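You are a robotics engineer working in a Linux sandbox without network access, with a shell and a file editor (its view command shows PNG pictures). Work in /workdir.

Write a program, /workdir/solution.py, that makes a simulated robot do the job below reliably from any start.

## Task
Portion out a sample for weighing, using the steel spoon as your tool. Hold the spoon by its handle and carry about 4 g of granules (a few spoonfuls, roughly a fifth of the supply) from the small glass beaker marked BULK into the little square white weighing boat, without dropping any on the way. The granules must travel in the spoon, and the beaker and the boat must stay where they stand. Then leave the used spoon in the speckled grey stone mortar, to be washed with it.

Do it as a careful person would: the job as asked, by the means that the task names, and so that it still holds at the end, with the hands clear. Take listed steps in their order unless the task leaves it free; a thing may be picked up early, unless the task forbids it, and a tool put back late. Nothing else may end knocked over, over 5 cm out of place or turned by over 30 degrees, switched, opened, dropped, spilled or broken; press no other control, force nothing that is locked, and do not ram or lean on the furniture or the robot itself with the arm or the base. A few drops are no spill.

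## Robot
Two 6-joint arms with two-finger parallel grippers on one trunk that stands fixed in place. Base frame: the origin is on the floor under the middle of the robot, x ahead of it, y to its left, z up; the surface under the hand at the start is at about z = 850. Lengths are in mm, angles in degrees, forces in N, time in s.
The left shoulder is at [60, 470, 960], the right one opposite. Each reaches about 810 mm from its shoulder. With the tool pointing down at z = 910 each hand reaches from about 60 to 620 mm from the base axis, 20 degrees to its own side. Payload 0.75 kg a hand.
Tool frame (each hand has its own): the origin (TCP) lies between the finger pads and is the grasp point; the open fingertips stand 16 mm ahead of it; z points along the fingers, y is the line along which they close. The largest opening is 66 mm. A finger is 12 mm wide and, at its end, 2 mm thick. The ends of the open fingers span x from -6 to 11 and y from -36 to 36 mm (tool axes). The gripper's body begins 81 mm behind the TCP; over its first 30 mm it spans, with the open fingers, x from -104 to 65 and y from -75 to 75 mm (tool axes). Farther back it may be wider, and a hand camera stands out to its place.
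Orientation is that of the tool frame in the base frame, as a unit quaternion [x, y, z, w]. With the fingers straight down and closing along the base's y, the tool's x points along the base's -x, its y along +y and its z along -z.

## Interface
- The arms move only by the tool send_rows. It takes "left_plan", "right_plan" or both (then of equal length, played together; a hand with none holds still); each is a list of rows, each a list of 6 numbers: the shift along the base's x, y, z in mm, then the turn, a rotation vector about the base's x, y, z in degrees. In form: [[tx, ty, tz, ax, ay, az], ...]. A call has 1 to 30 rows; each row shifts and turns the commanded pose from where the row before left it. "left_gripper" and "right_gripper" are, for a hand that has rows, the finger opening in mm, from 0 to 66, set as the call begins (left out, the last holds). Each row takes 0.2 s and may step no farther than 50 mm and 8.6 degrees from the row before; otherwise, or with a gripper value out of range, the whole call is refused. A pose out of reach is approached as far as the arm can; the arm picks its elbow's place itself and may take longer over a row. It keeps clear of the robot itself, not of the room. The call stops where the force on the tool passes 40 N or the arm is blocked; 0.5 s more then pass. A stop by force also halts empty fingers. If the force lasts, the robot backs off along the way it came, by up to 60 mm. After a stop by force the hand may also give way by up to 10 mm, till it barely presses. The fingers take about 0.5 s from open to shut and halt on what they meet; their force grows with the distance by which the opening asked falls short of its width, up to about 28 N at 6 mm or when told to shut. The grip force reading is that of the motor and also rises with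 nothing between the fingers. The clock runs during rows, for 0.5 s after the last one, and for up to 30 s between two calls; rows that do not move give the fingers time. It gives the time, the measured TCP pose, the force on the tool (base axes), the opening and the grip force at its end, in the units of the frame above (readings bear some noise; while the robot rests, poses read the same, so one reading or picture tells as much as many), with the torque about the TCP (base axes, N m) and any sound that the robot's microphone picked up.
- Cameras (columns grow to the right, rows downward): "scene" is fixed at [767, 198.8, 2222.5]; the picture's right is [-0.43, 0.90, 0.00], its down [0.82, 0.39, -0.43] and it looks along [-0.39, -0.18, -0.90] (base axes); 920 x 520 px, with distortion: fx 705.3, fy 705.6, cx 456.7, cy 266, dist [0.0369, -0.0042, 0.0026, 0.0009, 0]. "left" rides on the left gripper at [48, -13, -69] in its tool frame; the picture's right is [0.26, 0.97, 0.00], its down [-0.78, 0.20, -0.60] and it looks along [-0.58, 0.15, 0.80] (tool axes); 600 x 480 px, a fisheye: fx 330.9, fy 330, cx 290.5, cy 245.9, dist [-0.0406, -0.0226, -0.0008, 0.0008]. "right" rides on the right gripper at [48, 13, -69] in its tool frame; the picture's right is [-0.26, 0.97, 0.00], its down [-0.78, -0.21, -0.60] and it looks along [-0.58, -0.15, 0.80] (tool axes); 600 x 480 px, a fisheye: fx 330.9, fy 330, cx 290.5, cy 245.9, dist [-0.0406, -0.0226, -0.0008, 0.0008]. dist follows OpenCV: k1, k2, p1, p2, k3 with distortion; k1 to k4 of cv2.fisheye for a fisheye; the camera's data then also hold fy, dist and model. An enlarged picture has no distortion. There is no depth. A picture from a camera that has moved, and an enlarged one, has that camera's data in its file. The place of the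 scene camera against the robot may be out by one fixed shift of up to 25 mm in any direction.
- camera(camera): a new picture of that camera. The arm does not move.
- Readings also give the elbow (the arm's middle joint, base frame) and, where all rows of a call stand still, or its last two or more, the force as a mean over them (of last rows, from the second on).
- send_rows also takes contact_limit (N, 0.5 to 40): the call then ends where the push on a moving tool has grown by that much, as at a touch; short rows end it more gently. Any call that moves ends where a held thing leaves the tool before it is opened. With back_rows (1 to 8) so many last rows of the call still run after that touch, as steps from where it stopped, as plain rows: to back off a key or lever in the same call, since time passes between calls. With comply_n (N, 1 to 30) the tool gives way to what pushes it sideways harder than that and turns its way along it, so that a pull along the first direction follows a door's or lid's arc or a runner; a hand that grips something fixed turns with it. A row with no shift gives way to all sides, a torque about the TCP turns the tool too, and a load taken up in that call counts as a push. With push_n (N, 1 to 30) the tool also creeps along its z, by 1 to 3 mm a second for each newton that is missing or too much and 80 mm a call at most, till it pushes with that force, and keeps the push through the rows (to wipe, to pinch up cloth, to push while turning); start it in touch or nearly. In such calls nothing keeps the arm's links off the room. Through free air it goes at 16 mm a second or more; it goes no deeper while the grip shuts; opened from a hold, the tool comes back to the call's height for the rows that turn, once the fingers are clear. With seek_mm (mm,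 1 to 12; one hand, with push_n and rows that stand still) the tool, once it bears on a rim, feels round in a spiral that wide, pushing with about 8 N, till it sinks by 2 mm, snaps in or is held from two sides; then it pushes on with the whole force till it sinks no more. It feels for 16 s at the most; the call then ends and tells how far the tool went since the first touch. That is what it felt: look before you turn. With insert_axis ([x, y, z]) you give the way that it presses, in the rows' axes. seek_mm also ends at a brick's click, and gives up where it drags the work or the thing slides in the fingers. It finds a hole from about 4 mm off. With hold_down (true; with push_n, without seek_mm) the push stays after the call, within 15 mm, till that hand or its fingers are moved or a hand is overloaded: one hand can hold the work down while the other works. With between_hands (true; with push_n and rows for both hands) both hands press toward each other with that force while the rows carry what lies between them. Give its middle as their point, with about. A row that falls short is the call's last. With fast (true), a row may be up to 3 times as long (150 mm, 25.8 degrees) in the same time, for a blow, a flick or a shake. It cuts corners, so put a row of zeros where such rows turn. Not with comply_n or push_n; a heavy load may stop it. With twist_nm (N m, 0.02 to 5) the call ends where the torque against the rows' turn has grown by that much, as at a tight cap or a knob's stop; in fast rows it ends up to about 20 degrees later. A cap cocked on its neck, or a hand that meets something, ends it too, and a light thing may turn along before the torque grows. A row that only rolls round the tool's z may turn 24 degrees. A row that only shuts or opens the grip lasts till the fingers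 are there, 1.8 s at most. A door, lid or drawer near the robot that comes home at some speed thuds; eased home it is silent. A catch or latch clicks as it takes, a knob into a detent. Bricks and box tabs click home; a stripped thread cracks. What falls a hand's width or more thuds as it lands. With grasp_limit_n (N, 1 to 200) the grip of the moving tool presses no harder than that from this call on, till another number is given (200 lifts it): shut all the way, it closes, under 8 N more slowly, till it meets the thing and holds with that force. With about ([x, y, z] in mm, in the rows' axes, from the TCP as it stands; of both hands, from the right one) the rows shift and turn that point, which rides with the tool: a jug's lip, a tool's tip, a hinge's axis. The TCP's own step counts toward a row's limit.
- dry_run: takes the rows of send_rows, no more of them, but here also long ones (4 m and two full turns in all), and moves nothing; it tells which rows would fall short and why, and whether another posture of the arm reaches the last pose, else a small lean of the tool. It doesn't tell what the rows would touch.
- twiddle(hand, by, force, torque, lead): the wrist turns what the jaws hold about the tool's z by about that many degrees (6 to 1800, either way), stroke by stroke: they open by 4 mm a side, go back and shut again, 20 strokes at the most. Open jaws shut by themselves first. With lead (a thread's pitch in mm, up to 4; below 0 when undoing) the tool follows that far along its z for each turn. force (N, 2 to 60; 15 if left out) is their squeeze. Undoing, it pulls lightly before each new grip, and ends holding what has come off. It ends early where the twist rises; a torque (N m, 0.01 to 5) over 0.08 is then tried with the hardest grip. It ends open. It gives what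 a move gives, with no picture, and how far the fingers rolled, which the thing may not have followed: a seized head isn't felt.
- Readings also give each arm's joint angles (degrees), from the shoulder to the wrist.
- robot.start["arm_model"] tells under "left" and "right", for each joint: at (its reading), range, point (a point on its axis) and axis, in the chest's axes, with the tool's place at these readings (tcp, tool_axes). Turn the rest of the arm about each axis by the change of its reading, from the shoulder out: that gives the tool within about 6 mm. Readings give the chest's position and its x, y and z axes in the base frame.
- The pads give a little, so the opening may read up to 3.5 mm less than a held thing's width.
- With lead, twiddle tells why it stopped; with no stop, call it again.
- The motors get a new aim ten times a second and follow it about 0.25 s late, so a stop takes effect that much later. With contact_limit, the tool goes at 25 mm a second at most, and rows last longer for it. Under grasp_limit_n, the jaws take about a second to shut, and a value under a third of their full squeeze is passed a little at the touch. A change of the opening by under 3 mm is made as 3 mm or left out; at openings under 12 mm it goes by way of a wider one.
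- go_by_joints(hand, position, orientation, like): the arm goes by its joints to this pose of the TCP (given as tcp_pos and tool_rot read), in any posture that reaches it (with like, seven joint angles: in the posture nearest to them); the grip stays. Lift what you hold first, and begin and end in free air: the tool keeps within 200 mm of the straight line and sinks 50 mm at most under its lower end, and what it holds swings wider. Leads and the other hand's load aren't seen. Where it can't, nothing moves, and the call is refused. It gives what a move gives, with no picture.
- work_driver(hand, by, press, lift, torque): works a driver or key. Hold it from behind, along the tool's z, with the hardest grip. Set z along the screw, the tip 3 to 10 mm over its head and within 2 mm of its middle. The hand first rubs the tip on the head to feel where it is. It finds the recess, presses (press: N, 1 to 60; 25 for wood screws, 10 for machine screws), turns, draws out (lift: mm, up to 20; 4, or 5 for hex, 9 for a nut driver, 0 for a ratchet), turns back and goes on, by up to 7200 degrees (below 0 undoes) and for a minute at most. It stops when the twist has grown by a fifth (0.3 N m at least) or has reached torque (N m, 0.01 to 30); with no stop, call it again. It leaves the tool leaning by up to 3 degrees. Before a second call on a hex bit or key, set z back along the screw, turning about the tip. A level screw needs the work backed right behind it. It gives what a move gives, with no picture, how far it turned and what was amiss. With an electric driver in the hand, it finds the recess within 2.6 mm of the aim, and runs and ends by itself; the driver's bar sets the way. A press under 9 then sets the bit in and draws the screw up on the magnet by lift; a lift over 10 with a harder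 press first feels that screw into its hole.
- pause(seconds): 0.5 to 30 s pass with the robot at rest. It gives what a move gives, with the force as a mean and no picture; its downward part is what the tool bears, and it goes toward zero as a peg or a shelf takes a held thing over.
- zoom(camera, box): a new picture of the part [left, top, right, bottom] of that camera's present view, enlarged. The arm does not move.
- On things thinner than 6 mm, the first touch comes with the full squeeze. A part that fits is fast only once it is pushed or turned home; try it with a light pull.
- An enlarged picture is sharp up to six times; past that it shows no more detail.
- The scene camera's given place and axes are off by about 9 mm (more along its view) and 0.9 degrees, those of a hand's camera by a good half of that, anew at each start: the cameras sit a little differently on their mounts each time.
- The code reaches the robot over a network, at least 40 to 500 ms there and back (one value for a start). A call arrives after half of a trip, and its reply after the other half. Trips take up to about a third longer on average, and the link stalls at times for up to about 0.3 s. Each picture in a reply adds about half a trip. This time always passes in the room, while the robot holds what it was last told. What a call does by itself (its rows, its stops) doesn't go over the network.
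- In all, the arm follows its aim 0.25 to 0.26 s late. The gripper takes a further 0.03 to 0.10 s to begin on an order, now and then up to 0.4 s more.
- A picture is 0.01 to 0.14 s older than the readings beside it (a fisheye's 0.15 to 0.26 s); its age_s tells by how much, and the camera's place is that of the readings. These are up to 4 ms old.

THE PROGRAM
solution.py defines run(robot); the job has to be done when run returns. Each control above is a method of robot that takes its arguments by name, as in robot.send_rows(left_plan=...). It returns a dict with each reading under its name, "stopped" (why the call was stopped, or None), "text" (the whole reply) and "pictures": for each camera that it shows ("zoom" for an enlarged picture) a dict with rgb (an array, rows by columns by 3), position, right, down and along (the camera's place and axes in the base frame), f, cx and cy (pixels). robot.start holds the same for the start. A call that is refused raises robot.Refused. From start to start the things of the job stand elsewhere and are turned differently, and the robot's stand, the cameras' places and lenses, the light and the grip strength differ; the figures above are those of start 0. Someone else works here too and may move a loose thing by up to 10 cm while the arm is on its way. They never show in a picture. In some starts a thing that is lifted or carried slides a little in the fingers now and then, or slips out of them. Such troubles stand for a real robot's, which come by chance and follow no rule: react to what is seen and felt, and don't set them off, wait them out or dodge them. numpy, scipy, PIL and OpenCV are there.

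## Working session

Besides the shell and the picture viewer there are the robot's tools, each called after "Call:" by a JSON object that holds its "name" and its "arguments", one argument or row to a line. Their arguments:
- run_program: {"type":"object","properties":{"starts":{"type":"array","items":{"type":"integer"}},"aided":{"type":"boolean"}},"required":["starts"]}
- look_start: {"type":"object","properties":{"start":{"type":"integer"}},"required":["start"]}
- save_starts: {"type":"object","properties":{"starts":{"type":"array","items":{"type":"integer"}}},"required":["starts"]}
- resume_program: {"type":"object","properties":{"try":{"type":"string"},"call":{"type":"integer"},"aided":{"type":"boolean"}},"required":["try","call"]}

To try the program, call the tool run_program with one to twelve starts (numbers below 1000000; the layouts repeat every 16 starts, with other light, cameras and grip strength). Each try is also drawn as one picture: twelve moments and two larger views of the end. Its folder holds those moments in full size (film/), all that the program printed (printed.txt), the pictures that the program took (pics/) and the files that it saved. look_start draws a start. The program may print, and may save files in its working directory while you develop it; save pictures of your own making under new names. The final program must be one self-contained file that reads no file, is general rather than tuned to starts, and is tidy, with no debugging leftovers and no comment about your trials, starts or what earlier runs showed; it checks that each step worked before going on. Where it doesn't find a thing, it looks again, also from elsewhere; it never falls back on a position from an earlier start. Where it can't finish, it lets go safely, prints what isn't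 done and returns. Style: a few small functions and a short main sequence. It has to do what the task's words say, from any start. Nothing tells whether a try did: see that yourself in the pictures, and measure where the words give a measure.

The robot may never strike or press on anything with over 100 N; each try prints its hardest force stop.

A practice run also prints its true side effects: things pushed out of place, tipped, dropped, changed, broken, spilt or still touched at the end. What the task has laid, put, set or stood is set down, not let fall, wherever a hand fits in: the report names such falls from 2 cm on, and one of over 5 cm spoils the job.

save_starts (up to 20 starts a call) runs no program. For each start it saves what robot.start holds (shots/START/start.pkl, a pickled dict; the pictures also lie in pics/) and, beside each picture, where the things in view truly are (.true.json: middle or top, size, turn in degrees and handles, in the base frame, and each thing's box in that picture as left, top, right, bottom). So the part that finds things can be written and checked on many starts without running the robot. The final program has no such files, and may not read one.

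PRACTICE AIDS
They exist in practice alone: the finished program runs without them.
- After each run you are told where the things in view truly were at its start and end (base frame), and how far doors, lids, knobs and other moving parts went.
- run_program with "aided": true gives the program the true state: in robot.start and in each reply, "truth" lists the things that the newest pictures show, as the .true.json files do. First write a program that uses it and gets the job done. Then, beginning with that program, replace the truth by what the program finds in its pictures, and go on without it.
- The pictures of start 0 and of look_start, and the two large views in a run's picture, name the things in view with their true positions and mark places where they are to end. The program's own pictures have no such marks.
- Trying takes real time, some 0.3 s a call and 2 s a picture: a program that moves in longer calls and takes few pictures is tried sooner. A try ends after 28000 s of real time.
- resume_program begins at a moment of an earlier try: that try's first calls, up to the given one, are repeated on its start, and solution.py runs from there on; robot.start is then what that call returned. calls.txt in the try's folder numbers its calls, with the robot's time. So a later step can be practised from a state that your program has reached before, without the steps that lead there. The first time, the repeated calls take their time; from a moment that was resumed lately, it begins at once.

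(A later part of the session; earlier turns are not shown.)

```bash
cd /workdir && cat src/h_heap.py src/i_mortar.py src/j_main.py
```

```text
BOAT_FLOOR, HEAP_PER_GRAM = -14.0, 1240.0   # mm from the rim; cubic mm of heaped granules


def boat_views(arm, bench):
    """Three pictures of the boat from places well apart, with their cameras in the boat's own frame."""
    views, eyes = [], []

    def apart(tool):
        return min([75] + [norm((tool @ arm.mount)[:3, 3] - eye) for eye in eyes])

    tools = viewpoints(bench, arm, bench.at['boat'][:3, 3], 205, BESIDE_SPOON, (WORK_PITCH, 66))
    for _ in range(3):
        view = locate(arm, bench, 'boat', max(nearest(arm, tools), key=apart))
        eyes.append(view.frame[:3, 3])
        view.frame = inv(bench.at['boat']) @ view.frame
        views.append(view)
        KEEP.pop(); keep('count', view)  # DEV
    return views


def grain_detail(view):
    """The shading inside the boat's rim that is about as fine as the granules."""
    size, grey = view.lens['f'] / norm(view.frame[:3, 3]), np.log(view.grey + 10)
    inside = cv2.fillPoly(np.zeros_like(grey), [view.project(0.86 * OUTLINES['boat'][0]).astype(np.int32)], 1)
    return (gaussian_filter(grey, 0.25 * size) - gaussian_filter(grey, 1.1 * size)) * inside


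def heap_in(views, step=1 / 3):
    """The heap's volume and middle. Its top lies where the views agree, as far as there is shade between granules."""
    x, y = stencil(24, step)
    details, levels = [grain_detail(view) for view in views], np.arange(BOAT_FLOOR + 1, -3, 0.25)

    def seen_at(z):
        points = np.stack(np.broadcast_arrays(x, y, z), -1)
        return np.array([view.sample(view.project(points), detail) for view, detail in zip(views, details)])

    def agreement(layers):
        layers = layers / np.sqrt(gaussian_filter(layers**2, (0, 3, 3)) + 1e-4)
        return gaussian_filter(layers.sum(0)**2 - (layers**2).sum(0), 4.5) / 6

    scores = np.array([agreement(seen_at(z)) for z in levels])
    top = levels[scores.argmax(0)]
    shade = -seen_at(top).mean(0)
    gaps = (shade > max(0.012, 0.2 * np.percentile(shade, 98))) & (gaussian_filter(scores.max(0), 8) > 0.25)
    covered = cv2.morphologyEx(np.pad(gaps, 10).astype(np.uint8), cv2.MORPH_CLOSE, disc(13))
    volumes = cv2.erode(covered, disc(3))[10:-10, 10:-10] * (top - BOAT_FLOOR) * step**2
    return volumes.sum(), np.array([(volumes * x).sum(), (volumes * y).sum(), 0]) / (volumes.sum() + 200)


def weigh(arm, bench):
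    """The grams in the boat, and how far their middle lies from the boat's."""
    volume, middle = heap_in(boat_views(arm, bench))
    return volume / HEAP_PER_GRAM, bench.at['boat'][:3, :3] @ middle


# The mortar's surface: distances from its axis, and heights above the bench.
MORTAR_SURFACE = (0, 30, 34, 41, 47.5, 49, 51, 65, 66), (21, 21, 23, 32, 41, 53, 91, 91, 0)
OPEN_FINGER_POINTS = FINGER_POINTS + np.sign(FINGER_POINTS) * [0, 7, 0]


def over_mortar(bench, points, margin):
    """The least height of points above the mortar, with its wall taken thicker by margin."""
    points = points - bench.at['mortar'][:3, 3] + MORTAR_HEIGHT * UP
    radius = norm(points[:, :2], axis=1)
    radius += np.clip(58 - radius, -margin, margin)
    return (points[:, 2] - np.interp(radius, *MORTAR_SURFACE)).min()


def mortar_way(arm, bench):
    """Tool poses above the mortar, with the spoon as low in it as can be, and drawn back from there."""
    ways, hand = [], np.vstack([HAND_POINTS, OPEN_FINGER_POINTS])
    inward = rz(azimuth(SHOULDER - bench.at['mortar'][:3, 3]))[:, 0]
    for heading, pitch, roll, ahead in product(range(0, 360, 10), (48, 56, 64, 72), range(-165, 166, 15), (0, 12, 24)):
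        spoon = foot(bench, 'mortar') @ pose(np.zeros(3), rz(heading)) @ pose([ahead, 0, 0], ry(pitch) @ rx(roll))
        spoon = raised(spoon, 1 - over_mortar(bench, apply(spoon, SPOON_POINTS), 2))
        tool = spoon @ inv(arm.hold)
        back = tool @ pose([0, 0, -35])
        tools = [pose(inward * 20 + UP * 80) @ tool, raised(tool, 35), tool, back, raised(back, 40)]
        joints = slack(tools)
        if joints > 0 and over_mortar(bench, apply(tool, hand), 4) > 3 and bench.room(tools, hand, but=['mortar']) > 10:
            ways.append((apply(spoon, MIDDLE)[2] + abs(roll) / 12 - 1.5 * min(joints, 14), tools))
            ways[-1] += ((heading, pitch, roll, ahead), np.array([apply(spoon, MIDDLE)[2] - bench.z, spoon[2, 3] - bench.z, joints]))  # DEV
    if not ways:
        raise Trouble('found no way into the mortar')
    say('mortar way', len(ways), *min(ways, key=lambda way: way[0])[2:])  # DEV
    return min(ways, key=lambda way: way[0])[1]


def above_mortar(arm, bench):
    centre = bench.at['mortar'][:3, 3]
    tools = viewpoints(bench, arm, centre, 230, BESIDE_SPOON[:1], (35, 45, 55, 65, 75))
    return min(tools, key=lambda tool: norm((tool @ arm.mount)[:2, 3] - centre[:2]) + norm(inverse(tool) - arm.goal) / 3)


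def leave_in_mortar(arm, bench):
    """Stands the spoon in the mortar, lets go and draws back."""
    locate(arm, bench, 'mortar', above_mortar(arm, bench))
    above, near, inside, back, clear = mortar_way(arm, bench)
    travel(arm, bench, above)
    arm.line([near, raised(inside, 12)], mm=10)
    arm.settle(raised(inside, 6))
    arm.line([inside], mm=3, touching=True)
    say('inside', (arm.tool - inside)[:3, 3], true_spoon())  # DEV
    arm.grip(20, rows=5)
    say('open', true_spoon())  # DEV
    arm.hold = None
    arm.line([back], mm=5, touching=True)
    arm.line([clear], rest=2)
    say('left', true_spoon(), thing('mortar') and thing('mortar')['centre'])  # DEV


def in_mortar(arm, bench):
    """Whether something has come to lie in the mortar, as the scene camera shows it with the arms parked."""
    travel(arm, bench, PARKED, rest=2)
    centre = bench.at['mortar'][:3, 3] - 20 * UP
    (before, points), (after, _) = (view.from_above(centre, 55, 1) for view in (bench.empty_mortar, bench.overhead(centre, 80)))
    change = np.log((after + 10) / (before + 10))
    changed = np.abs(gaussian_filter(change - gaussian_filter(change, 7), 0.7)) > 0.08
    say('changed', changed[norm(points - centre, axis=2) < 55].sum())  # DEV
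    keep('m1', bench.overhead(centre, 90), centre)  # DEV
    return changed[norm(points - centre, axis=2) < 55].sum() > 250


ENOUGH, WANTED = 3.7, 4.15   # grams


def portion(arm, bench):
    """Carries spoonfuls to the boat till it holds enough."""
    reach, aim = 22.2, np.zeros(3)
    for _ in range(12):
        grams, middle = weigh(arm, bench)
        print(f'the boat holds about {grams:.1f} g')
        say('grams', round(grams, 2), middle, 'reach', round(reach, 1))  # DEV
        if grams >= ENOUGH:
            return
        if not sits_well(arm):
            pick_up(arm, bench)
        scooping, pouring = plan_round(arm, bench)
        pushed = scoop(arm, bench, scooping, reach - np.interp(WANTED - grams, (0.35, 0.8), (1.4, 0)))
        say('pushed', round(pushed, 1))  # DEV
        reach = np.clip(reach + np.clip(0.8 * (1 - pushed), -2.5, 0.8), 19, 24)
        aim = np.r_[np.clip(aim / 2 - middle, -6, 6)[:2], grams / 2]
        if not deliver(arm, bench, pouring, aim):
            put_back(arm, bench, scooping)
    raise Trouble('the boat does not hold enough')


def stow(arm, bench):
    """Leaves the spoon in the mortar."""
    if not sits_well(arm):
        pick_up(arm, bench)
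    leave_in_mortar(arm, bench)
    if not in_mortar(arm, bench):
        raise Trouble('the spoon is not in the mortar')


def back_off(arm, bench):
    """Lifts the hand clear of everything and sees whether it still holds the spoon."""
    rise = bench.z + MORTAR_HEIGHT + 15 - apply(arm.tool, carried(arm))[:, 2].min()
    arm.play(rising(arm.tool, rise, mm=8), rest=2, touching=True)
    if arm.hold is not None:
        measure_hold(arm)


def attempt(step, arm, bench, tries):
    for _ in range(tries):
        try:
            step(arm, bench)
            return True
        except Trouble as trouble:
            print(f'{step.__name__}: {trouble}')
        try:
            back_off(arm, bench)
        except Trouble as trouble:
            print(f'back_off: {trouble}')
    return False


def withdraw(arm, bench):
    if arm.hold is not None:
        lay_down(arm, bench)
    travel(arm, bench, PARKED, grip=66)


def run(robot):
    robot = Spy(robot)  # DEV
    arm, bench = Arm(robot), Bench(robot)
    found = attempt(survey, arm, bench, 3)
    portioned = found and attempt(portion, arm, bench, 5)
    stowed = found and attempt(stow, arm, bench, 4)
    if not stowed:
        attempt(withdraw, arm, bench, 2)
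    if not portioned:
        print('Not done: the boat does not hold about 4 g of granules.')
    if not stowed:
        print('Not done: the spoon is not in the mortar.')
    finish(robot, arm, bench)  # DEV
```

```bash
cd /workdir && cat src/c_vision.py src/d_fit.py
```

```text
class View:
    """A picture together with the pose of its camera."""

    def __init__(self, picture):
        self.lens, self.rgb, self.tool = picture, picture['rgb'], None
        self.grey = self.rgb.astype(np.float32).mean(2)
        self.given = pose(picture['position'], np.column_stack([picture[k] for k in ('right', 'down', 'along')]))
        self.frame = self.given.copy()

    def project(self, points):
        x, y, z = np.moveaxis((np.asarray(points, float) - self.frame[:3, 3]) @ self.frame[:3, :3], -1, 0)
        model, k = self.lens.get('model'), self.lens.get('dist')
        if model == 'fisheye':
            r = np.hypot(x, y) + 1e-9
            t = np.arctan2(r, z)
            scale = t * (1 + k[0] * t**2 + k[1] * t**4 + k[2] * t**6 + k[3] * t**8) / r
            a, b = x * scale, y * scale
        else:
            a, b = x / np.maximum(z, 1), y / np.maximum(z, 1)
            if k is not None and len(k) == 5:
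                r = a * a + b * b
                scale = 1 + k[0] * r + k[1] * r**2 + k[4] * r**3
                a, b = (a * scale + 2 * k[2] * a * b + k[3] * (r + 2 * a * a),
                        b * scale + 2 * k[3] * a * b + k[2] * (r + 2 * b * b))
        f = self.lens['f']
        return np.stack([f * a + self.lens['cx'], self.lens.get('fy', f) * b + self.lens['cy']], -1)

    def sees(self, points):
        """Which points lie in the picture and not behind a finger."""
        pixels = self.project(points)
        seen = ((pixels >= 4) & (pixels < np.array(self.grey.shape[::-1]) - 4)).all(-1)
        if self.tool is not None:
            eye, ends = (apply(inv(self.tool), p) for p in (self.frame[:3, 3], points))
            for x in (-6, 9):
                part = (x - eye[0]) / (ends[:, 0] - eye[0] + 1e-9)
                crossing = eye + part[:, None] * (ends - eye)
                seen &= ~((part > 0) & (part < 0.9) & (crossing[:, 2] < 18 - max(x, 0))
                          & (np.abs(crossing[:, 1]) > self.opening / 2 + 2))
        return seen

    def sample(self, pixels, image=None):
        u, v = np.moveaxis(pixels.astype(np.float32), -1, 0)
        return cv2.remap(self.grey if image is None else image, u, v, cv2.INTER_LINEAR,
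                         borderMode=cv2.BORDER_REPLICATE)

    def from_above(self, centre, half, step, image=None):
        """The picture laid on the level plane through centre, and the point under each of its pixels."""
        half = np.broadcast_to(half, 2)
        x, y = np.meshgrid(np.arange(-half[0], half[0], step), np.arange(-half[1], half[1], step))
        points = np.stack([x, y, 0 * x], -1) + centre
        image = self.grey if image is None else image
        blur = 0.4 * step * self.lens['f'] / norm(centre - self.frame[:3, 3])
        if blur > 0.6:
            image = cv2.GaussianBlur(image, (0, 0), blur)
        return self.sample(self.project(points), image), points


def stencil(half, step):
    ticks = np.arange(-round(half / step), round(half / step) + 1) * step
    return np.meshgrid(ticks, ticks)


def disc(size):
    return cv2.getStructuringElement(cv2.MORPH_ELLIPSE, (size, size))


def best_match(image, points, templates, method=cv2.TM_CCOEFF_NORMED):
    """The score, the place and the key of the template that fits best."""
    found = []
    for key, template in templates.items():
        _, score, _, (u, v) = cv2.minMaxLoc(cv2.matchTemplate(image, template.astype(np.float32), method))
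        found.append((score, points[v + len(template) // 2, u + len(template) // 2], key))
    return max(found, key=lambda match: match[0])


def slope_of(image):
    return np.hypot(cv2.Sobel(image, cv2.CV_32F, 1, 0), cv2.Sobel(image, cv2.CV_32F, 0, 1)) / 4


def contrast(image, size):
    """How much each pixel stands out from the ground round it; the borders of wide things don't count."""
    ground = cv2.medianBlur(np.clip(image, 0, 255).astype(np.uint8), size).astype(np.float32)
    borders = cv2.dilate(slope_of(ground), disc(5))
    return np.clip((np.abs(image - ground) + slope_of(image) - 1.5 * borders) / (ground + 15), 0, 0.6)


def spot_beaker(view, centre, half):
    image, points = view.from_above(np.r_[centre[:2], TABLE + BEAKER_HEIGHT], np.add(half, 36), 0.8)
    image = cv2.GaussianBlur(image, (0, 0), 0.8)
    ridges = cv2.morphologyEx(image, cv2.MORPH_TOPHAT, disc(9))
    radius, rings = np.hypot(*stencil(35, 0.8)), {}
    for size in (0.9, 0.95, 1, 1.05, 1.1):
        off = np.abs(radius - BEAKER_RIM * size)
        ring, flanks = np.exp(-0.5 * (off / 1.2)**2), np.exp(-0.5 * (off - 4)**2)
        rings[size] = ring / ring.sum() - flanks / flanks.sum()
    score, place, size = best_match(np.minimum(ridges / (image + 10), 0.35), points, rings, cv2.TM_CCORR)
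    return score / 0.04, pose(place), size


def spot_boat(view, centre, half):
    image, points = view.from_above(np.r_[centre[:2], TABLE + BOAT_HEIGHT], np.add(half, 46), 1.5)
    x, y = stencil(45, 1.5)
    squares = {}
    for yaw in range(0, 90, 6):
        (c, s), _ = rz(yaw)[:2, :2].T
        squares[yaw] = np.clip(BOAT_HALF - np.maximum(np.abs(x * c + y * s), np.abs(y * c - x * s)), -1, 1)
    score, place, yaw = best_match(image, points, squares)
    return score / 0.7, pose(place, rz(yaw)), 1


def spot_mortar(view, centre, half):
    image, points = view.from_above(np.r_[centre[:2], TABLE + MORTAR_HEIGHT], np.add(half, 80), 2)
    speckle = cv2.GaussianBlur(contrast(image, 15), (0, 0), 1.2)
    shape = np.clip(MORTAR_RADIUS - np.hypot(*stencil(78, 2)), -2, 2)
    score, place, _ = best_match(speckle, points, {0: shape - shape.mean()}, cv2.TM_CCORR)
    return score / np.abs(shape).sum() / 0.05, pose(place), 1


def spot_spoon(view, centre, half):
    image, points = view.from_above(np.r_[centre[:2], TABLE + 7], np.add(half, 82), 1.5)
    x, y = stencil(80, 1.5)
    shapes = {}
    for yaw in range(0, 360, 4):
        (c, s), _ = rz(yaw)[:2, :2].T
        along, across = x * c + y * s - 70, np.abs(y * c - x * s)
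        off = np.hypot(np.maximum(np.abs(along + 70) - 70, 0),
                       np.maximum(across - np.interp(along, SPOON_X, SPOON_HALF), 0))
        shape = np.zeros_like(x)
        for part in (along < -92, (along >= -92) & (along < -46), along >= -46):
            body, ground = part & (off < 0.7), part & (off > 3) & (off < 10)
            shape += body / body.sum() - 1.5 * ground / ground.sum()
        shapes[yaw] = shape / 3
    seen = view.sees(points.reshape(-1, 3)).reshape(image.shape)
    score, place, yaw = best_match(contrast(image, 25) * seen, points, shapes, cv2.TM_CCORR)
    return score / 0.15, pose(place + rz(yaw) @ [70, 0, SPOON_DEPTH - 7], rz(yaw)), 1


def enlarged(robot, camera, view, at, half):
    """An enlarged picture of what lies within half of a point."""
    size = np.array(view.grey.shape[::-1])
    reach = min(view.lens['f'] * half / norm(at - view.frame[:3, 3]), size.min() / 2)
    centre = np.clip(view.project(at), reach, size - reach)
    box = np.r_[centre - reach, centre + reach].round().astype(int).tolist()
    return View(robot.zoom(camera=camera, box=box)['pictures']['zoom'])


def loop_outline(x, y, z, spacing):
    """Points along a closed line that runs anticlockwise, and its direction at each."""
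    corners = np.column_stack(np.broadcast_arrays(x, y, z))
    corners = np.vstack([corners, corners[:1]])
    length = np.r_[0, np.cumsum(norm(np.diff(corners, axis=0), axis=1))]
    marks = np.arange(0, length[-1], spacing)
    here, back, ahead = (np.column_stack([np.interp((marks + d) % length[-1], length, c) for c in corners.T])
                         for d in (0, -1, 1))
    return here, (ahead - back) / 2


ROUND = np.radians(np.arange(0, 360, 2))
CORNERS = np.radians([a + b for a in (0, 90, 180, 270) for b in np.linspace(1, 89, 8)])
OUTLINES = {
    'beaker': loop_outline(BEAKER_RIM * np.cos(ROUND), BEAKER_RIM * np.sin(ROUND), 0, 2),
    'boat': loop_outline(*(7 * f(CORNERS) + (BOAT_HALF - 7) * np.sign(f(CORNERS)) for f in (np.cos, np.sin)), 0, 3),
    'mortar': loop_outline(MORTAR_RADIUS * np.cos(ROUND), MORTAR_RADIUS * np.sin(ROUND), 1, 3),
    'spoon': loop_outline(np.r_[SPOON_X, SPOON_X[-2:0:-1]], np.r_[-SPOON_HALF, SPOON_HALF[-2:0:-1]],
                          np.r_[SPOON_EDGE, SPOON_EDGE[-2:0:-1]], 1.5)}


def edge_strength(name, lines):
    """How well each place along lines that run outward across the thing's outline suits that outline."""
    if name == 'beaker':
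        lines = gaussian_filter1d(lines, 5, axis=1)
        flanks = np.roll(lines, 24, 1), np.roll(lines, -24, 1)
        return (lines - 0.5 * np.maximum(*flanks) - 0.25 * np.add(*flanks)) / 25
    if name == 'boat':
        return -gaussian_filter1d(lines, 4, axis=1, order=1) / 4
    slope = np.abs(gaussian_filter1d(lines, 2, axis=1, order=1))
    slope /= slope + 0.8
    beyond = np.mean([np.roll(slope, -k, 1) for k in range(8, 28, 2)], 0)
    return (slope - 1.5 * beyond) * 3


def find_edges(view, name, frame, reach):
    """For each point of the outline: the edge pixel near it, the way across (mm a pixel) and a weight."""
    points, directions = OUTLINES[name]
    placed = apply(frame, points)
    pixels, seen = view.project(placed), view.sees(placed)
    if name == 'mortar':
        seen &= ((placed - frame[:3, 3]) * (view.frame[:3, 3] - placed))[:, :2].sum(1) < 0
    along = view.project(apply(frame, points + 0.2 * directions)) - pixels
    across = np.c_[-along[:, 1], along[:, 0]] / (norm(along, axis=1)[:, None] + 1e-9)
    if (view.frame[:3, 3] - frame[:3, 3]) @ frame[:3, 2] < 0:
        across = -across
    scale = view.lens['f'] / norm(placed - view.frame[:3, 3], axis=1)[:, None]
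    offsets = np.arange(-reach - 3, reach + 3.05, 0.1)
    lines = view.sample(pixels[:, None] + (across * scale)[:, None] * offsets[:, None])
    strength, offsets = edge_strength(name, lines)[:, 30:-30], offsets[30:-30]
    best = np.argmax(strength * np.exp(-0.5 * (offsets / reach)**2), 1)
    weight = np.clip(strength[np.arange(len(best)), best], 0, 1)
    return pixels + across * scale * offsets[best, None], across / scale, weight, seen


def fit_outline(views, name, guess, spread, reaches=(5, 3, 1.5, 0.8), pivot=(0, 0, 0)):
    """The pose near guess (spread: mm and degrees about pivot, in its own axes) at which the outline meets the
    pictures' edges, and the share of the outline in view that does."""
    points, step, spread = OUTLINES[name][0], np.zeros(6), np.array(spread, float)

    def moved(step):
        return guess @ pose(pivot) @ nudge(step) @ inv(pose(pivot))

    def gaps(step):
        placed = apply(moved(step), points)
        return np.concatenate([((view.project(placed) - e[0]) * e[1]).sum(1) for view, e in zip(views, edges)])

    for reach in reaches:
        edges = [find_edges(view, name, moved(step), reach) for view in views]
        weight, seen = (np.concatenate([e[k] for e in edges]) for k in (2, 3))
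        step = least_squares(lambda s: np.r_[np.arcsinh(gaps(s) * 5 / reach) * weight * seen / 2, s / spread],
                             step, loss='soft_l1', x_scale=spread, max_nfev=12).x
    good = (np.abs(gaps(step)) < 0.2 + 0.3 * reaches[-1]) & (weight > 0.4) & seen
    return moved(step), good.sum() / max(seen.sum(), len(seen) / 2)


SPOTTERS = {'beaker': spot_beaker, 'boat': spot_boat, 'mortar': spot_mortar, 'spoon': spot_spoon}


def sight(view, name, near, half):
    """Where a thing lies from the camera, by its outline alone; None where it isn't seen."""
    score, frame, size = SPOTTERS[name](view, near, half)
    frame[:3, 3] = view.frame[:3, 3] + (frame[:3, 3] - view.frame[:3, 3]) / size
    frame, share = fit_outline([view], name, frame, [10, 10, 20, 4, 4, 10], (6, 4, 2, 1))
    return (inv(view.frame) @ frame)[:3, 3] if score > 1 and share > 0.75 else None


def adjust(given_mount, sightings, places):
    """The joints' zero errors, the camera's mount and the things' places that fit all sightings together."""
    names = list(places)
    spread = np.r_[0.4, 0.6, 4, 4, 4, 4, 4, 4, 0.4, 0.4, 0.4, 3, [60] * 2 * len(names), [0.004] * len(names)]

    def unpack(x):
        shifts = x[12:12 + 2 * len(names)].reshape(-1, 2)
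        return (np.r_[0, x[:5]], given_mount @ nudge(x[5:11]),
                {name: places[name] + np.r_[shift, x[11]] for name, shift in zip(names, shifts)})

    def errors(x):
        zero, mount, found = unpack(x)
        out = []
        for angles, name, seen in sightings:
            off = apply(inv(forward(angles + zero) @ mount), found[name]) - seen * (1 + x[names.index(name) - len(names)])
            out.append(off - 0.75 * seen * (off @ seen) / (seen @ seen))
        return np.array(out)

    x = np.zeros(len(spread))
    for loss in ('linear', 'cauchy'):
        x = least_squares(lambda x: np.r_[errors(x).ravel() / 0.8, x / spread / 2.5], x, loss=loss, x_scale=spread).x
    return (*unpack(x), norm(errors(x), axis=1))
```

```bash
cd /workdir && cat src/e_bench.py; cat devhead.py devend.py rep.py tips.py
```

```text
WORK_CENTRE, WORK_HALF = np.array([400.0, -80.0, TABLE]), (200, 470)
PARKED, LEFT_PARKED = pose([250, -560, 1130], pointing(155, 90)), pose([300, 560, 1130], pointing(200, 90))
BETWEEN_FINGERS, BESIDE_SPOON = [(-0.33, -0.1, 0.94)], [(-0.2, 0.22, 0.95), (-0.2, -0.42, 0.88)]
HAND_POINTS = np.array([[x, y * w, z] for z in (-81, -111, -150) for y in (-1, -0.5, 0, 0.5, 1)
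                        for x, w in ((-104, 45), (-75, 50), (-45, 60), (-15, 75), (15, 75), (40, 55), (65, 35))]
                       + [[x, 13 + y, -62] for x in (35, 65) for y in (-18, 18)], float)
FINGER_POINTS = np.array([[x, y * np.interp(-z, (-14, 0, 20, 60), (5, 8, 15, 40)), z] for z in range(14, -65, -6)
                          for x in np.interp(-z, (-14, -6, 60), (0.3, 1, 2.6)) * np.array([-6, 9])
                          for y in (-1, -0.5, 0, 0.5, 1)])
SPOON_POINTS = np.vstack([OUTLINES['spoon'][0][::4], [[-5, 0, -4.8], [-12, 0, -7.6], [-23, 0, -9.3], [-34, 0, -7.2]],
                          [[x, y, -5.5] for x in (-14, -23, -32) for y in (-8, 8)]])


class Bench:
    """Where the things of the job stand, and how high the bench is built up everywhere else."""

    def __init__(self, robot):
        self.robot, self.at, self.z, self.shift = robot, {}, TABLE, np.zeros(3)
        self.clutter = self.empty_mortar = None

    def overhead(self, at=None, half=None):
        """A picture from the scene camera: the whole of it, or enlarged on what lies within half of a point."""
        if at is None:
            view = View(self.robot.camera(camera='scene')['pictures']['scene'])
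        else:
            view = enlarged(self.robot, 'scene', View(self.robot.start['pictures']['scene']), at - self.shift, half)
        view.frame[:3, 3] += self.shift
        return view

    def note_clutter(self, view):
        """Takes everything bright or coloured that isn't part of the job for a tall thing."""
        view.frame = pose(self.shift) @ view.given
        image, points = view.from_above(np.array([460.0, -100.0, TABLE]), (300, 640), 4, view.rgb)
        grey = image.mean(2)
        marked = (grey > 2.5 * np.median(grey[60:-60, 30:-30])) | (np.ptp(image, axis=2) > 40)
        for name, radius in (('boat', 60), ('beaker', 55), ('mortar', 105)):
            marked &= norm(points[..., :2] - self.at[name][:2, 3], axis=2) > radius
        marked = cv2.morphologyEx(marked.astype(np.uint8), cv2.MORPH_OPEN, np.ones((5, 5), np.uint8))
        _, blobs = cv2.connectedComponents(marked)
        marked[np.isin(blobs, blobs[:, :12])] = 0
        self.clutter = cKDTree(points[::3, ::3][marked[::3, ::3] > 0][:, :2])

    def height(self, points, margin=12, but=()):
        """The height of what stands within margin of each point."""
        x = points[:, 0]
        height = np.where((x < 185) | (x > 640), 50.0, 0)
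        if self.clutter is not None:
            height[np.isfinite(self.clutter.query(points[:, :2], distance_upper_bound=margin + 12)[0])] = 92
        for name, radius, top in (('boat', 41, BOAT_HEIGHT), ('beaker', 29, BEAKER_HEIGHT),
                                  ('mortar', MORTAR_RADIUS, MORTAR_HEIGHT)):
            if name not in but and name in self.at:
                near = norm(points[:, :2] - self.at[name][:2, 3], axis=1) < radius + margin
                height = np.maximum(height, near * top)
        return self.z + height

    def room(self, tools, points, **options):
        """The least gap between points of the tool and what stands below them."""
        placed = np.vstack([apply(tool, points) for tool in tools])
        return (placed[:, 2] - self.height(placed, **options)).min()


def slack(tools):
    """How many degrees the joints stay inside their ranges along a run of poses."""
    q = np.array([inverse(tool) for tool in tools])
    if len(q) > 1 and np.abs(np.diff(q, axis=0)).max() > 90:
        return -90
    return min((q - JOINT_LOW).min(), (JOINT_HIGH - q).min())


def carried(arm):
    """Points of the hand and of what it holds."""
    return np.vstack([HAND_POINTS, FINGER_POINTS] + ([] if arm.hold is None else [apply(arm.hold, SPOON_POINTS)]))


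def raised(tool, by):
    return pose(UP * by) @ tool


def rising(tool, by, mm=25):
    """Joint angles that raise the tool, and draw it in where the arm would stretch too far."""
    return [inverse(step, EASY_ELBOW) for step in between(tool, raised(tool, max(by, 0)), mm, 5)]


def travel(arm, bench, tool, **options):
    """Goes to a pose by the lowest arch that keeps the hand and its load off everything."""
    points, start = carried(arm), forward(arm.goal)

    def lifted(end, level):
        return rising(end, bench.z + level - apply(end, points)[:, 2].min())

    for level in (0, 50, 85, 110, 140, 180, 220):
        up, down = lifted(start, level), lifted(tool, level)[::-1] + [inverse(tool)]
        over = by_joints(up[-1], down[0])
        ends = min(bench.room([start], points), bench.room([tool], points))
        if bench.room([forward(q) for q in over], points, margin=20) >= min(15, ends + 10 * (level > 0)):
            break
    return arm.play(up + over + down[1:], **options)


def viewpoints(bench, arm, target, distance, rays=BETWEEN_FINGERS, pitches=(50, 75, 100, 125)):
    """Free tool poses from which the hand's camera has a point along one of some rays in the tool's axes."""
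    found, points = [], carried(arm)
    for ray, pitch, heading in product(rays, pitches, range(0, 360, 15)):
        axes = pointing(heading, pitch)
        tool = pose(target - axes @ (arm.mount[:3, 3] + distance * np.array(ray) / norm(ray)), axes)
        if slack([tool]) > 0 and bench.room([tool], points, margin=30) > 25:
            found.append(tool)
    if not found:
        raise Trouble('found no place to look from')
    easy = [tool for tool in found if inverse(tool)[2] > EASY_ELBOW]
    return easy if len(easy) >= len(found) / 3 else found


def nearest(arm, tools):
    return sorted(tools, key=lambda tool: norm(inverse(tool) - arm.goal))


def approach(arm, bench, point, distance):
    """Goes to the nearest place with a view of a point from above; False where there is none."""
    rays, grip = (BETWEEN_FINGERS, 66) if arm.hold is None else (BESIDE_SPOON, None)
    try:
        tools = viewpoints(bench, arm, point, distance, rays, (40, 55, 70, 90))
    except Trouble:
        return False
    travel(arm, bench, nearest(arm, tools)[0], rest=2, grip=grip)
    return True


def spot_anywhere(arm, bench, name):
    """Yields likely places of a thing: from overhead, then from the hand's camera at several places."""
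    travel(arm, bench, PARKED)
    score, frame, _ = SPOTTERS[name](bench.overhead(), WORK_CENTRE, WORK_HALF)
    if score > 1:
        yield frame
    for y in (-350, -130, 90):
        place = np.array([400.0, y, bench.z])
        if approach(arm, bench, place, 330):
            score, frame, _ = SPOTTERS[name](arm.look(), place, 220)
            if score > 1:
                yield frame


def measure_place(arm, bench, name, guess=None):
    """Measures where a thing stands. Returns the picture of it; None where it isn't at its place."""
    guess = bench.at[name] if guess is None else guess
    half, rise, reaches = (85, 1, (14, 9, 5, 3)) if name == 'mortar' else (42, 0.2, (8, 5, 3, 1.5, 1))
    view = arm.look(guess[:3, 3], half)
    frame, share = fit_outline([view], name, guess, [6, 6, rise, 0.1, 0.1, 5], reaches)
    say(name, (frame - bench.at[name])[:3, 3], round(share, 2), thing(name) and thing(name)['centre'])  # DEV
    keep(name, view, frame)  # DEV
    if share < 0.55:
        return None
    bench.at[name] = pose(frame[:3, 3], rz(azimuth(frame[:3, 0])))
    return view


def locate(arm, bench, name, tool):
    """Measures a thing's place from a pose. One that has been moved is searched for, and the step starts anew."""
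    travel(arm, bench, tool, rest=2)
    view = measure_place(arm, bench, name)
    if view is not None:
        return view
    for guess in spot_anywhere(arm, bench, name):
        if approach(arm, bench, guess[:3, 3], 230):
            guess = SPOTTERS[name](arm.look(), guess[:3, 3], 30)[1]
            guess[2, 3] += bench.z - TABLE
            if measure_place(arm, bench, name, guess) is not None:
                raise Trouble(f'the {name} was not at its place')
    raise Trouble(f'the {name} was not found')


def survey(arm, bench):
    """Finds the beaker, the boat and the mortar, and calibrates the arm and its camera on the first two."""
    arm.reset('left', LEFT_PARKED)
    arm.reset('right', PARKED)
    overhead = bench.overhead()
    for name in ('beaker', 'boat', 'mortar'):
        score, frame, _ = SPOTTERS[name](overhead, WORK_CENTRE, WORK_HALF)
        frame = frame if score > 1 else next(spot_anywhere(arm, bench, name), None)
        if frame is None:
            raise Trouble(f'the {name} was not found')
        bench.at[name] = frame
    rough = {name: bench.at[name][:3, 3].copy() for name in ('beaker', 'boat')}
    sightings, places, distance = [], rough, max(230, 1.3 * norm(rough['beaker'] - rough['boat']))
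    for part in np.linspace(0, 1, 9):
        tools = viewpoints(bench, arm, np.mean(list(places.values()), 0), distance)
        travel(arm, bench, sorted(tools, key=lambda tool: inverse(tool)[5])[round(part * (len(tools) - 1))], rest=2)
        view = arm.look()
        for name in places:
            seen = sight(view, name, places[name], 60 if sightings else 90)
            sightings += [] if seen is None else [(view.angles, name, seen)]
        if sightings:
            zero, arm.mount, places, errors = adjust(arm.given_mount, sightings, rough)
            arm.zero, arm.goal = zero, arm.goal + zero - arm.zero
    say('calibration', len(sightings), arm.zero, (arm.mount - arm.given_mount)[:3, 3], *places.values(), errors.max().round(1))  # DEV
    if len(sightings) < 11 or np.percentile(errors, 85) > 1.5:
        raise Trouble('could not calibrate the hand on the beaker and the boat')
    bench.z = places['boat'][2] - BOAT_HEIGHT
    bench.shift = np.mean([places[name] - rough[name] for name in places], 0)
    bench.at['mortar'][:3, 3] += bench.shift
    for name in places:
        bench.at[name][:3, 3] = places[name]
    bench.note_clutter(overhead)
    bench.empty_mortar = bench.overhead(bench.at['mortar'][:3, 3], 80)
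import pickle as _pk, numpy as _np, time as _time
_np.set_printoptions(precision=1, suppress=True, linewidth=200)
LOG = []; KEEP = []; LAST = {}
def say(*a):
    with open('say.txt','a') as f: print(LAST.get('n',0), *a, file=f)
def thing(name):
    return LAST.get(name)
def true_spoon():
    t = thing('spoon')
    return '' if t is None else f"| true {[int(c) for c in t['centre']]} {t['yaw']} {t['tilt']}"
def angles(F):
    return Rotation.from_matrix(F[:3, :3]).as_euler('ZYX', degrees=True)
class Spy:
    def __init__(s, r): s._r = r; s.start = r.start; s.Refused = r.Refused; s._note(r.start)
    def _note(s, out):
        for t in out.get('truth', []):
            for k in ('spoon', 'beaker', 'boat', 'mortar'):
                if k in t['name']: LAST[k] = t
        return out
    def __getattr__(s, k):
        def call(**kw):
            LAST['n'] = LAST.get('n', 0) + 1
            return s._note(getattr(s._r, k)(**kw))
        return call
def dump(**kw): _pk.dump(dict(views=KEEP, log=LOG, **kw), open('log.pkl', 'wb'))
def keep(n, v, *m): KEEP.append((n, v.lens, v.tool, v.frame, getattr(v, 'opening', 0), *m))
def finish(robot,arm,bench):
    try:
        if 'boat' in bench.at:keep('sall',bench.overhead((bench.at['boat']+bench.at['beaker'])[:3,3]/2,240))
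        if DUMP:dump_boat(robot,arm,bench)
    except Trouble as e:print(e)
    dump(at=bench.at,z=bench.z)
exec(open('dev.py').read())
import re
runs=sorted(glob.glob(f'runs/{sys.argv[1]}_start*'),key=lambda r:int(r.split('start')[1]));crops=[]
for r in runs:
    L=open(r+'/say.txt').read().splitlines();g=lambda k:[l.split() for l in L if l.split()[1]==k]
    H=[(l.split()[0],float(l.split()[3]),np.array([float(x) for x in re.findall(r'-?\d+\.\d*',l[l.index('pinch'):l.index('mid')])])) for l in L if l.split()[1]=='held']
    jumps=[f"{b[0]}:{b[1]}{(b[2]-a[2]).round(1)}" for a,b in zip(H,H[1:]) if (np.abs(b[2]-a[2])>[1.5,1,1.5,1.5,2,4]).any()]
    d,V=views_of(r[5:]);v=[v for n,v in V if n=='sall'];S=[]
    if v:S=[p for p in strays(v[0],d['at'],d['z']) if v[0].from_above(p,22,1)[0].astype(float).std()<.3*np.median(v[0].from_above(p,22,1)[0])+8 and (v[0].from_above(p,22,1)[0]>np.median(v[0].from_above(p,22,1)[0])*1.5+15).sum()<70];crops+=[cv2.putText(v[0].from_above(p,30,.6,v[0].rgb)[0].copy(),r.split('start')[1],(2,12),0,.4,(255,255,0)) for p in S]
    print(r[5:],'g',[x[2] for x in g('grams')][1:],'push',[x[2] for x in g('pushed')],'over',min([x[2] for x in g('over')] or [0]),'takes',len(g('shut')),'minshare',min([h[1] for h in H] or [0]),'chg',[x[2] for x in g('changed')],'stops',len(g('STOP')),'strays',len(S),*jumps)
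if crops:save('v/a.png',grid(crops,12))
exec(open('dev.py').read())
def tips(runs,loaded,w=96):
    ims=[]
    for r in runs:
        d,V=views_of(r[5:]);poured=False
        for i,(n,v) in enumerate(V):
            if n=='boat':poured=True
            if n!='held':continue
            isload=i+1<len(V) and V[i+1][0]=='boat'
            isafter=poured and V[i-1][0]=='count'
            if (isload if loaded else isafter):
                S=v.more[0];c=v.project(apply(S,[-12,0,0])).astype(int)
                im=cv2.resize(np.pad(v.rgb,((120,120),(120,120),(0,0)))[c[1]+120-90:c[1]+120+110,c[0]+120-100:c[0]+120+100],(w,w),interpolation=cv2.INTER_AREA)
                cv2.putText(im,r.split('start')[1],(1,w-3),0,.35,(255,255,0));ims.append(im)
    return ims
if __name__=='__main__':
    runs=[r for p in sys.argv[2:] for r in sorted(glob.glob(f'runs/{p}*'))]
    ims=tips(runs,sys.argv[1]=='1',110);print(len(ims));save('v/a.png',grid(ims,16))
```

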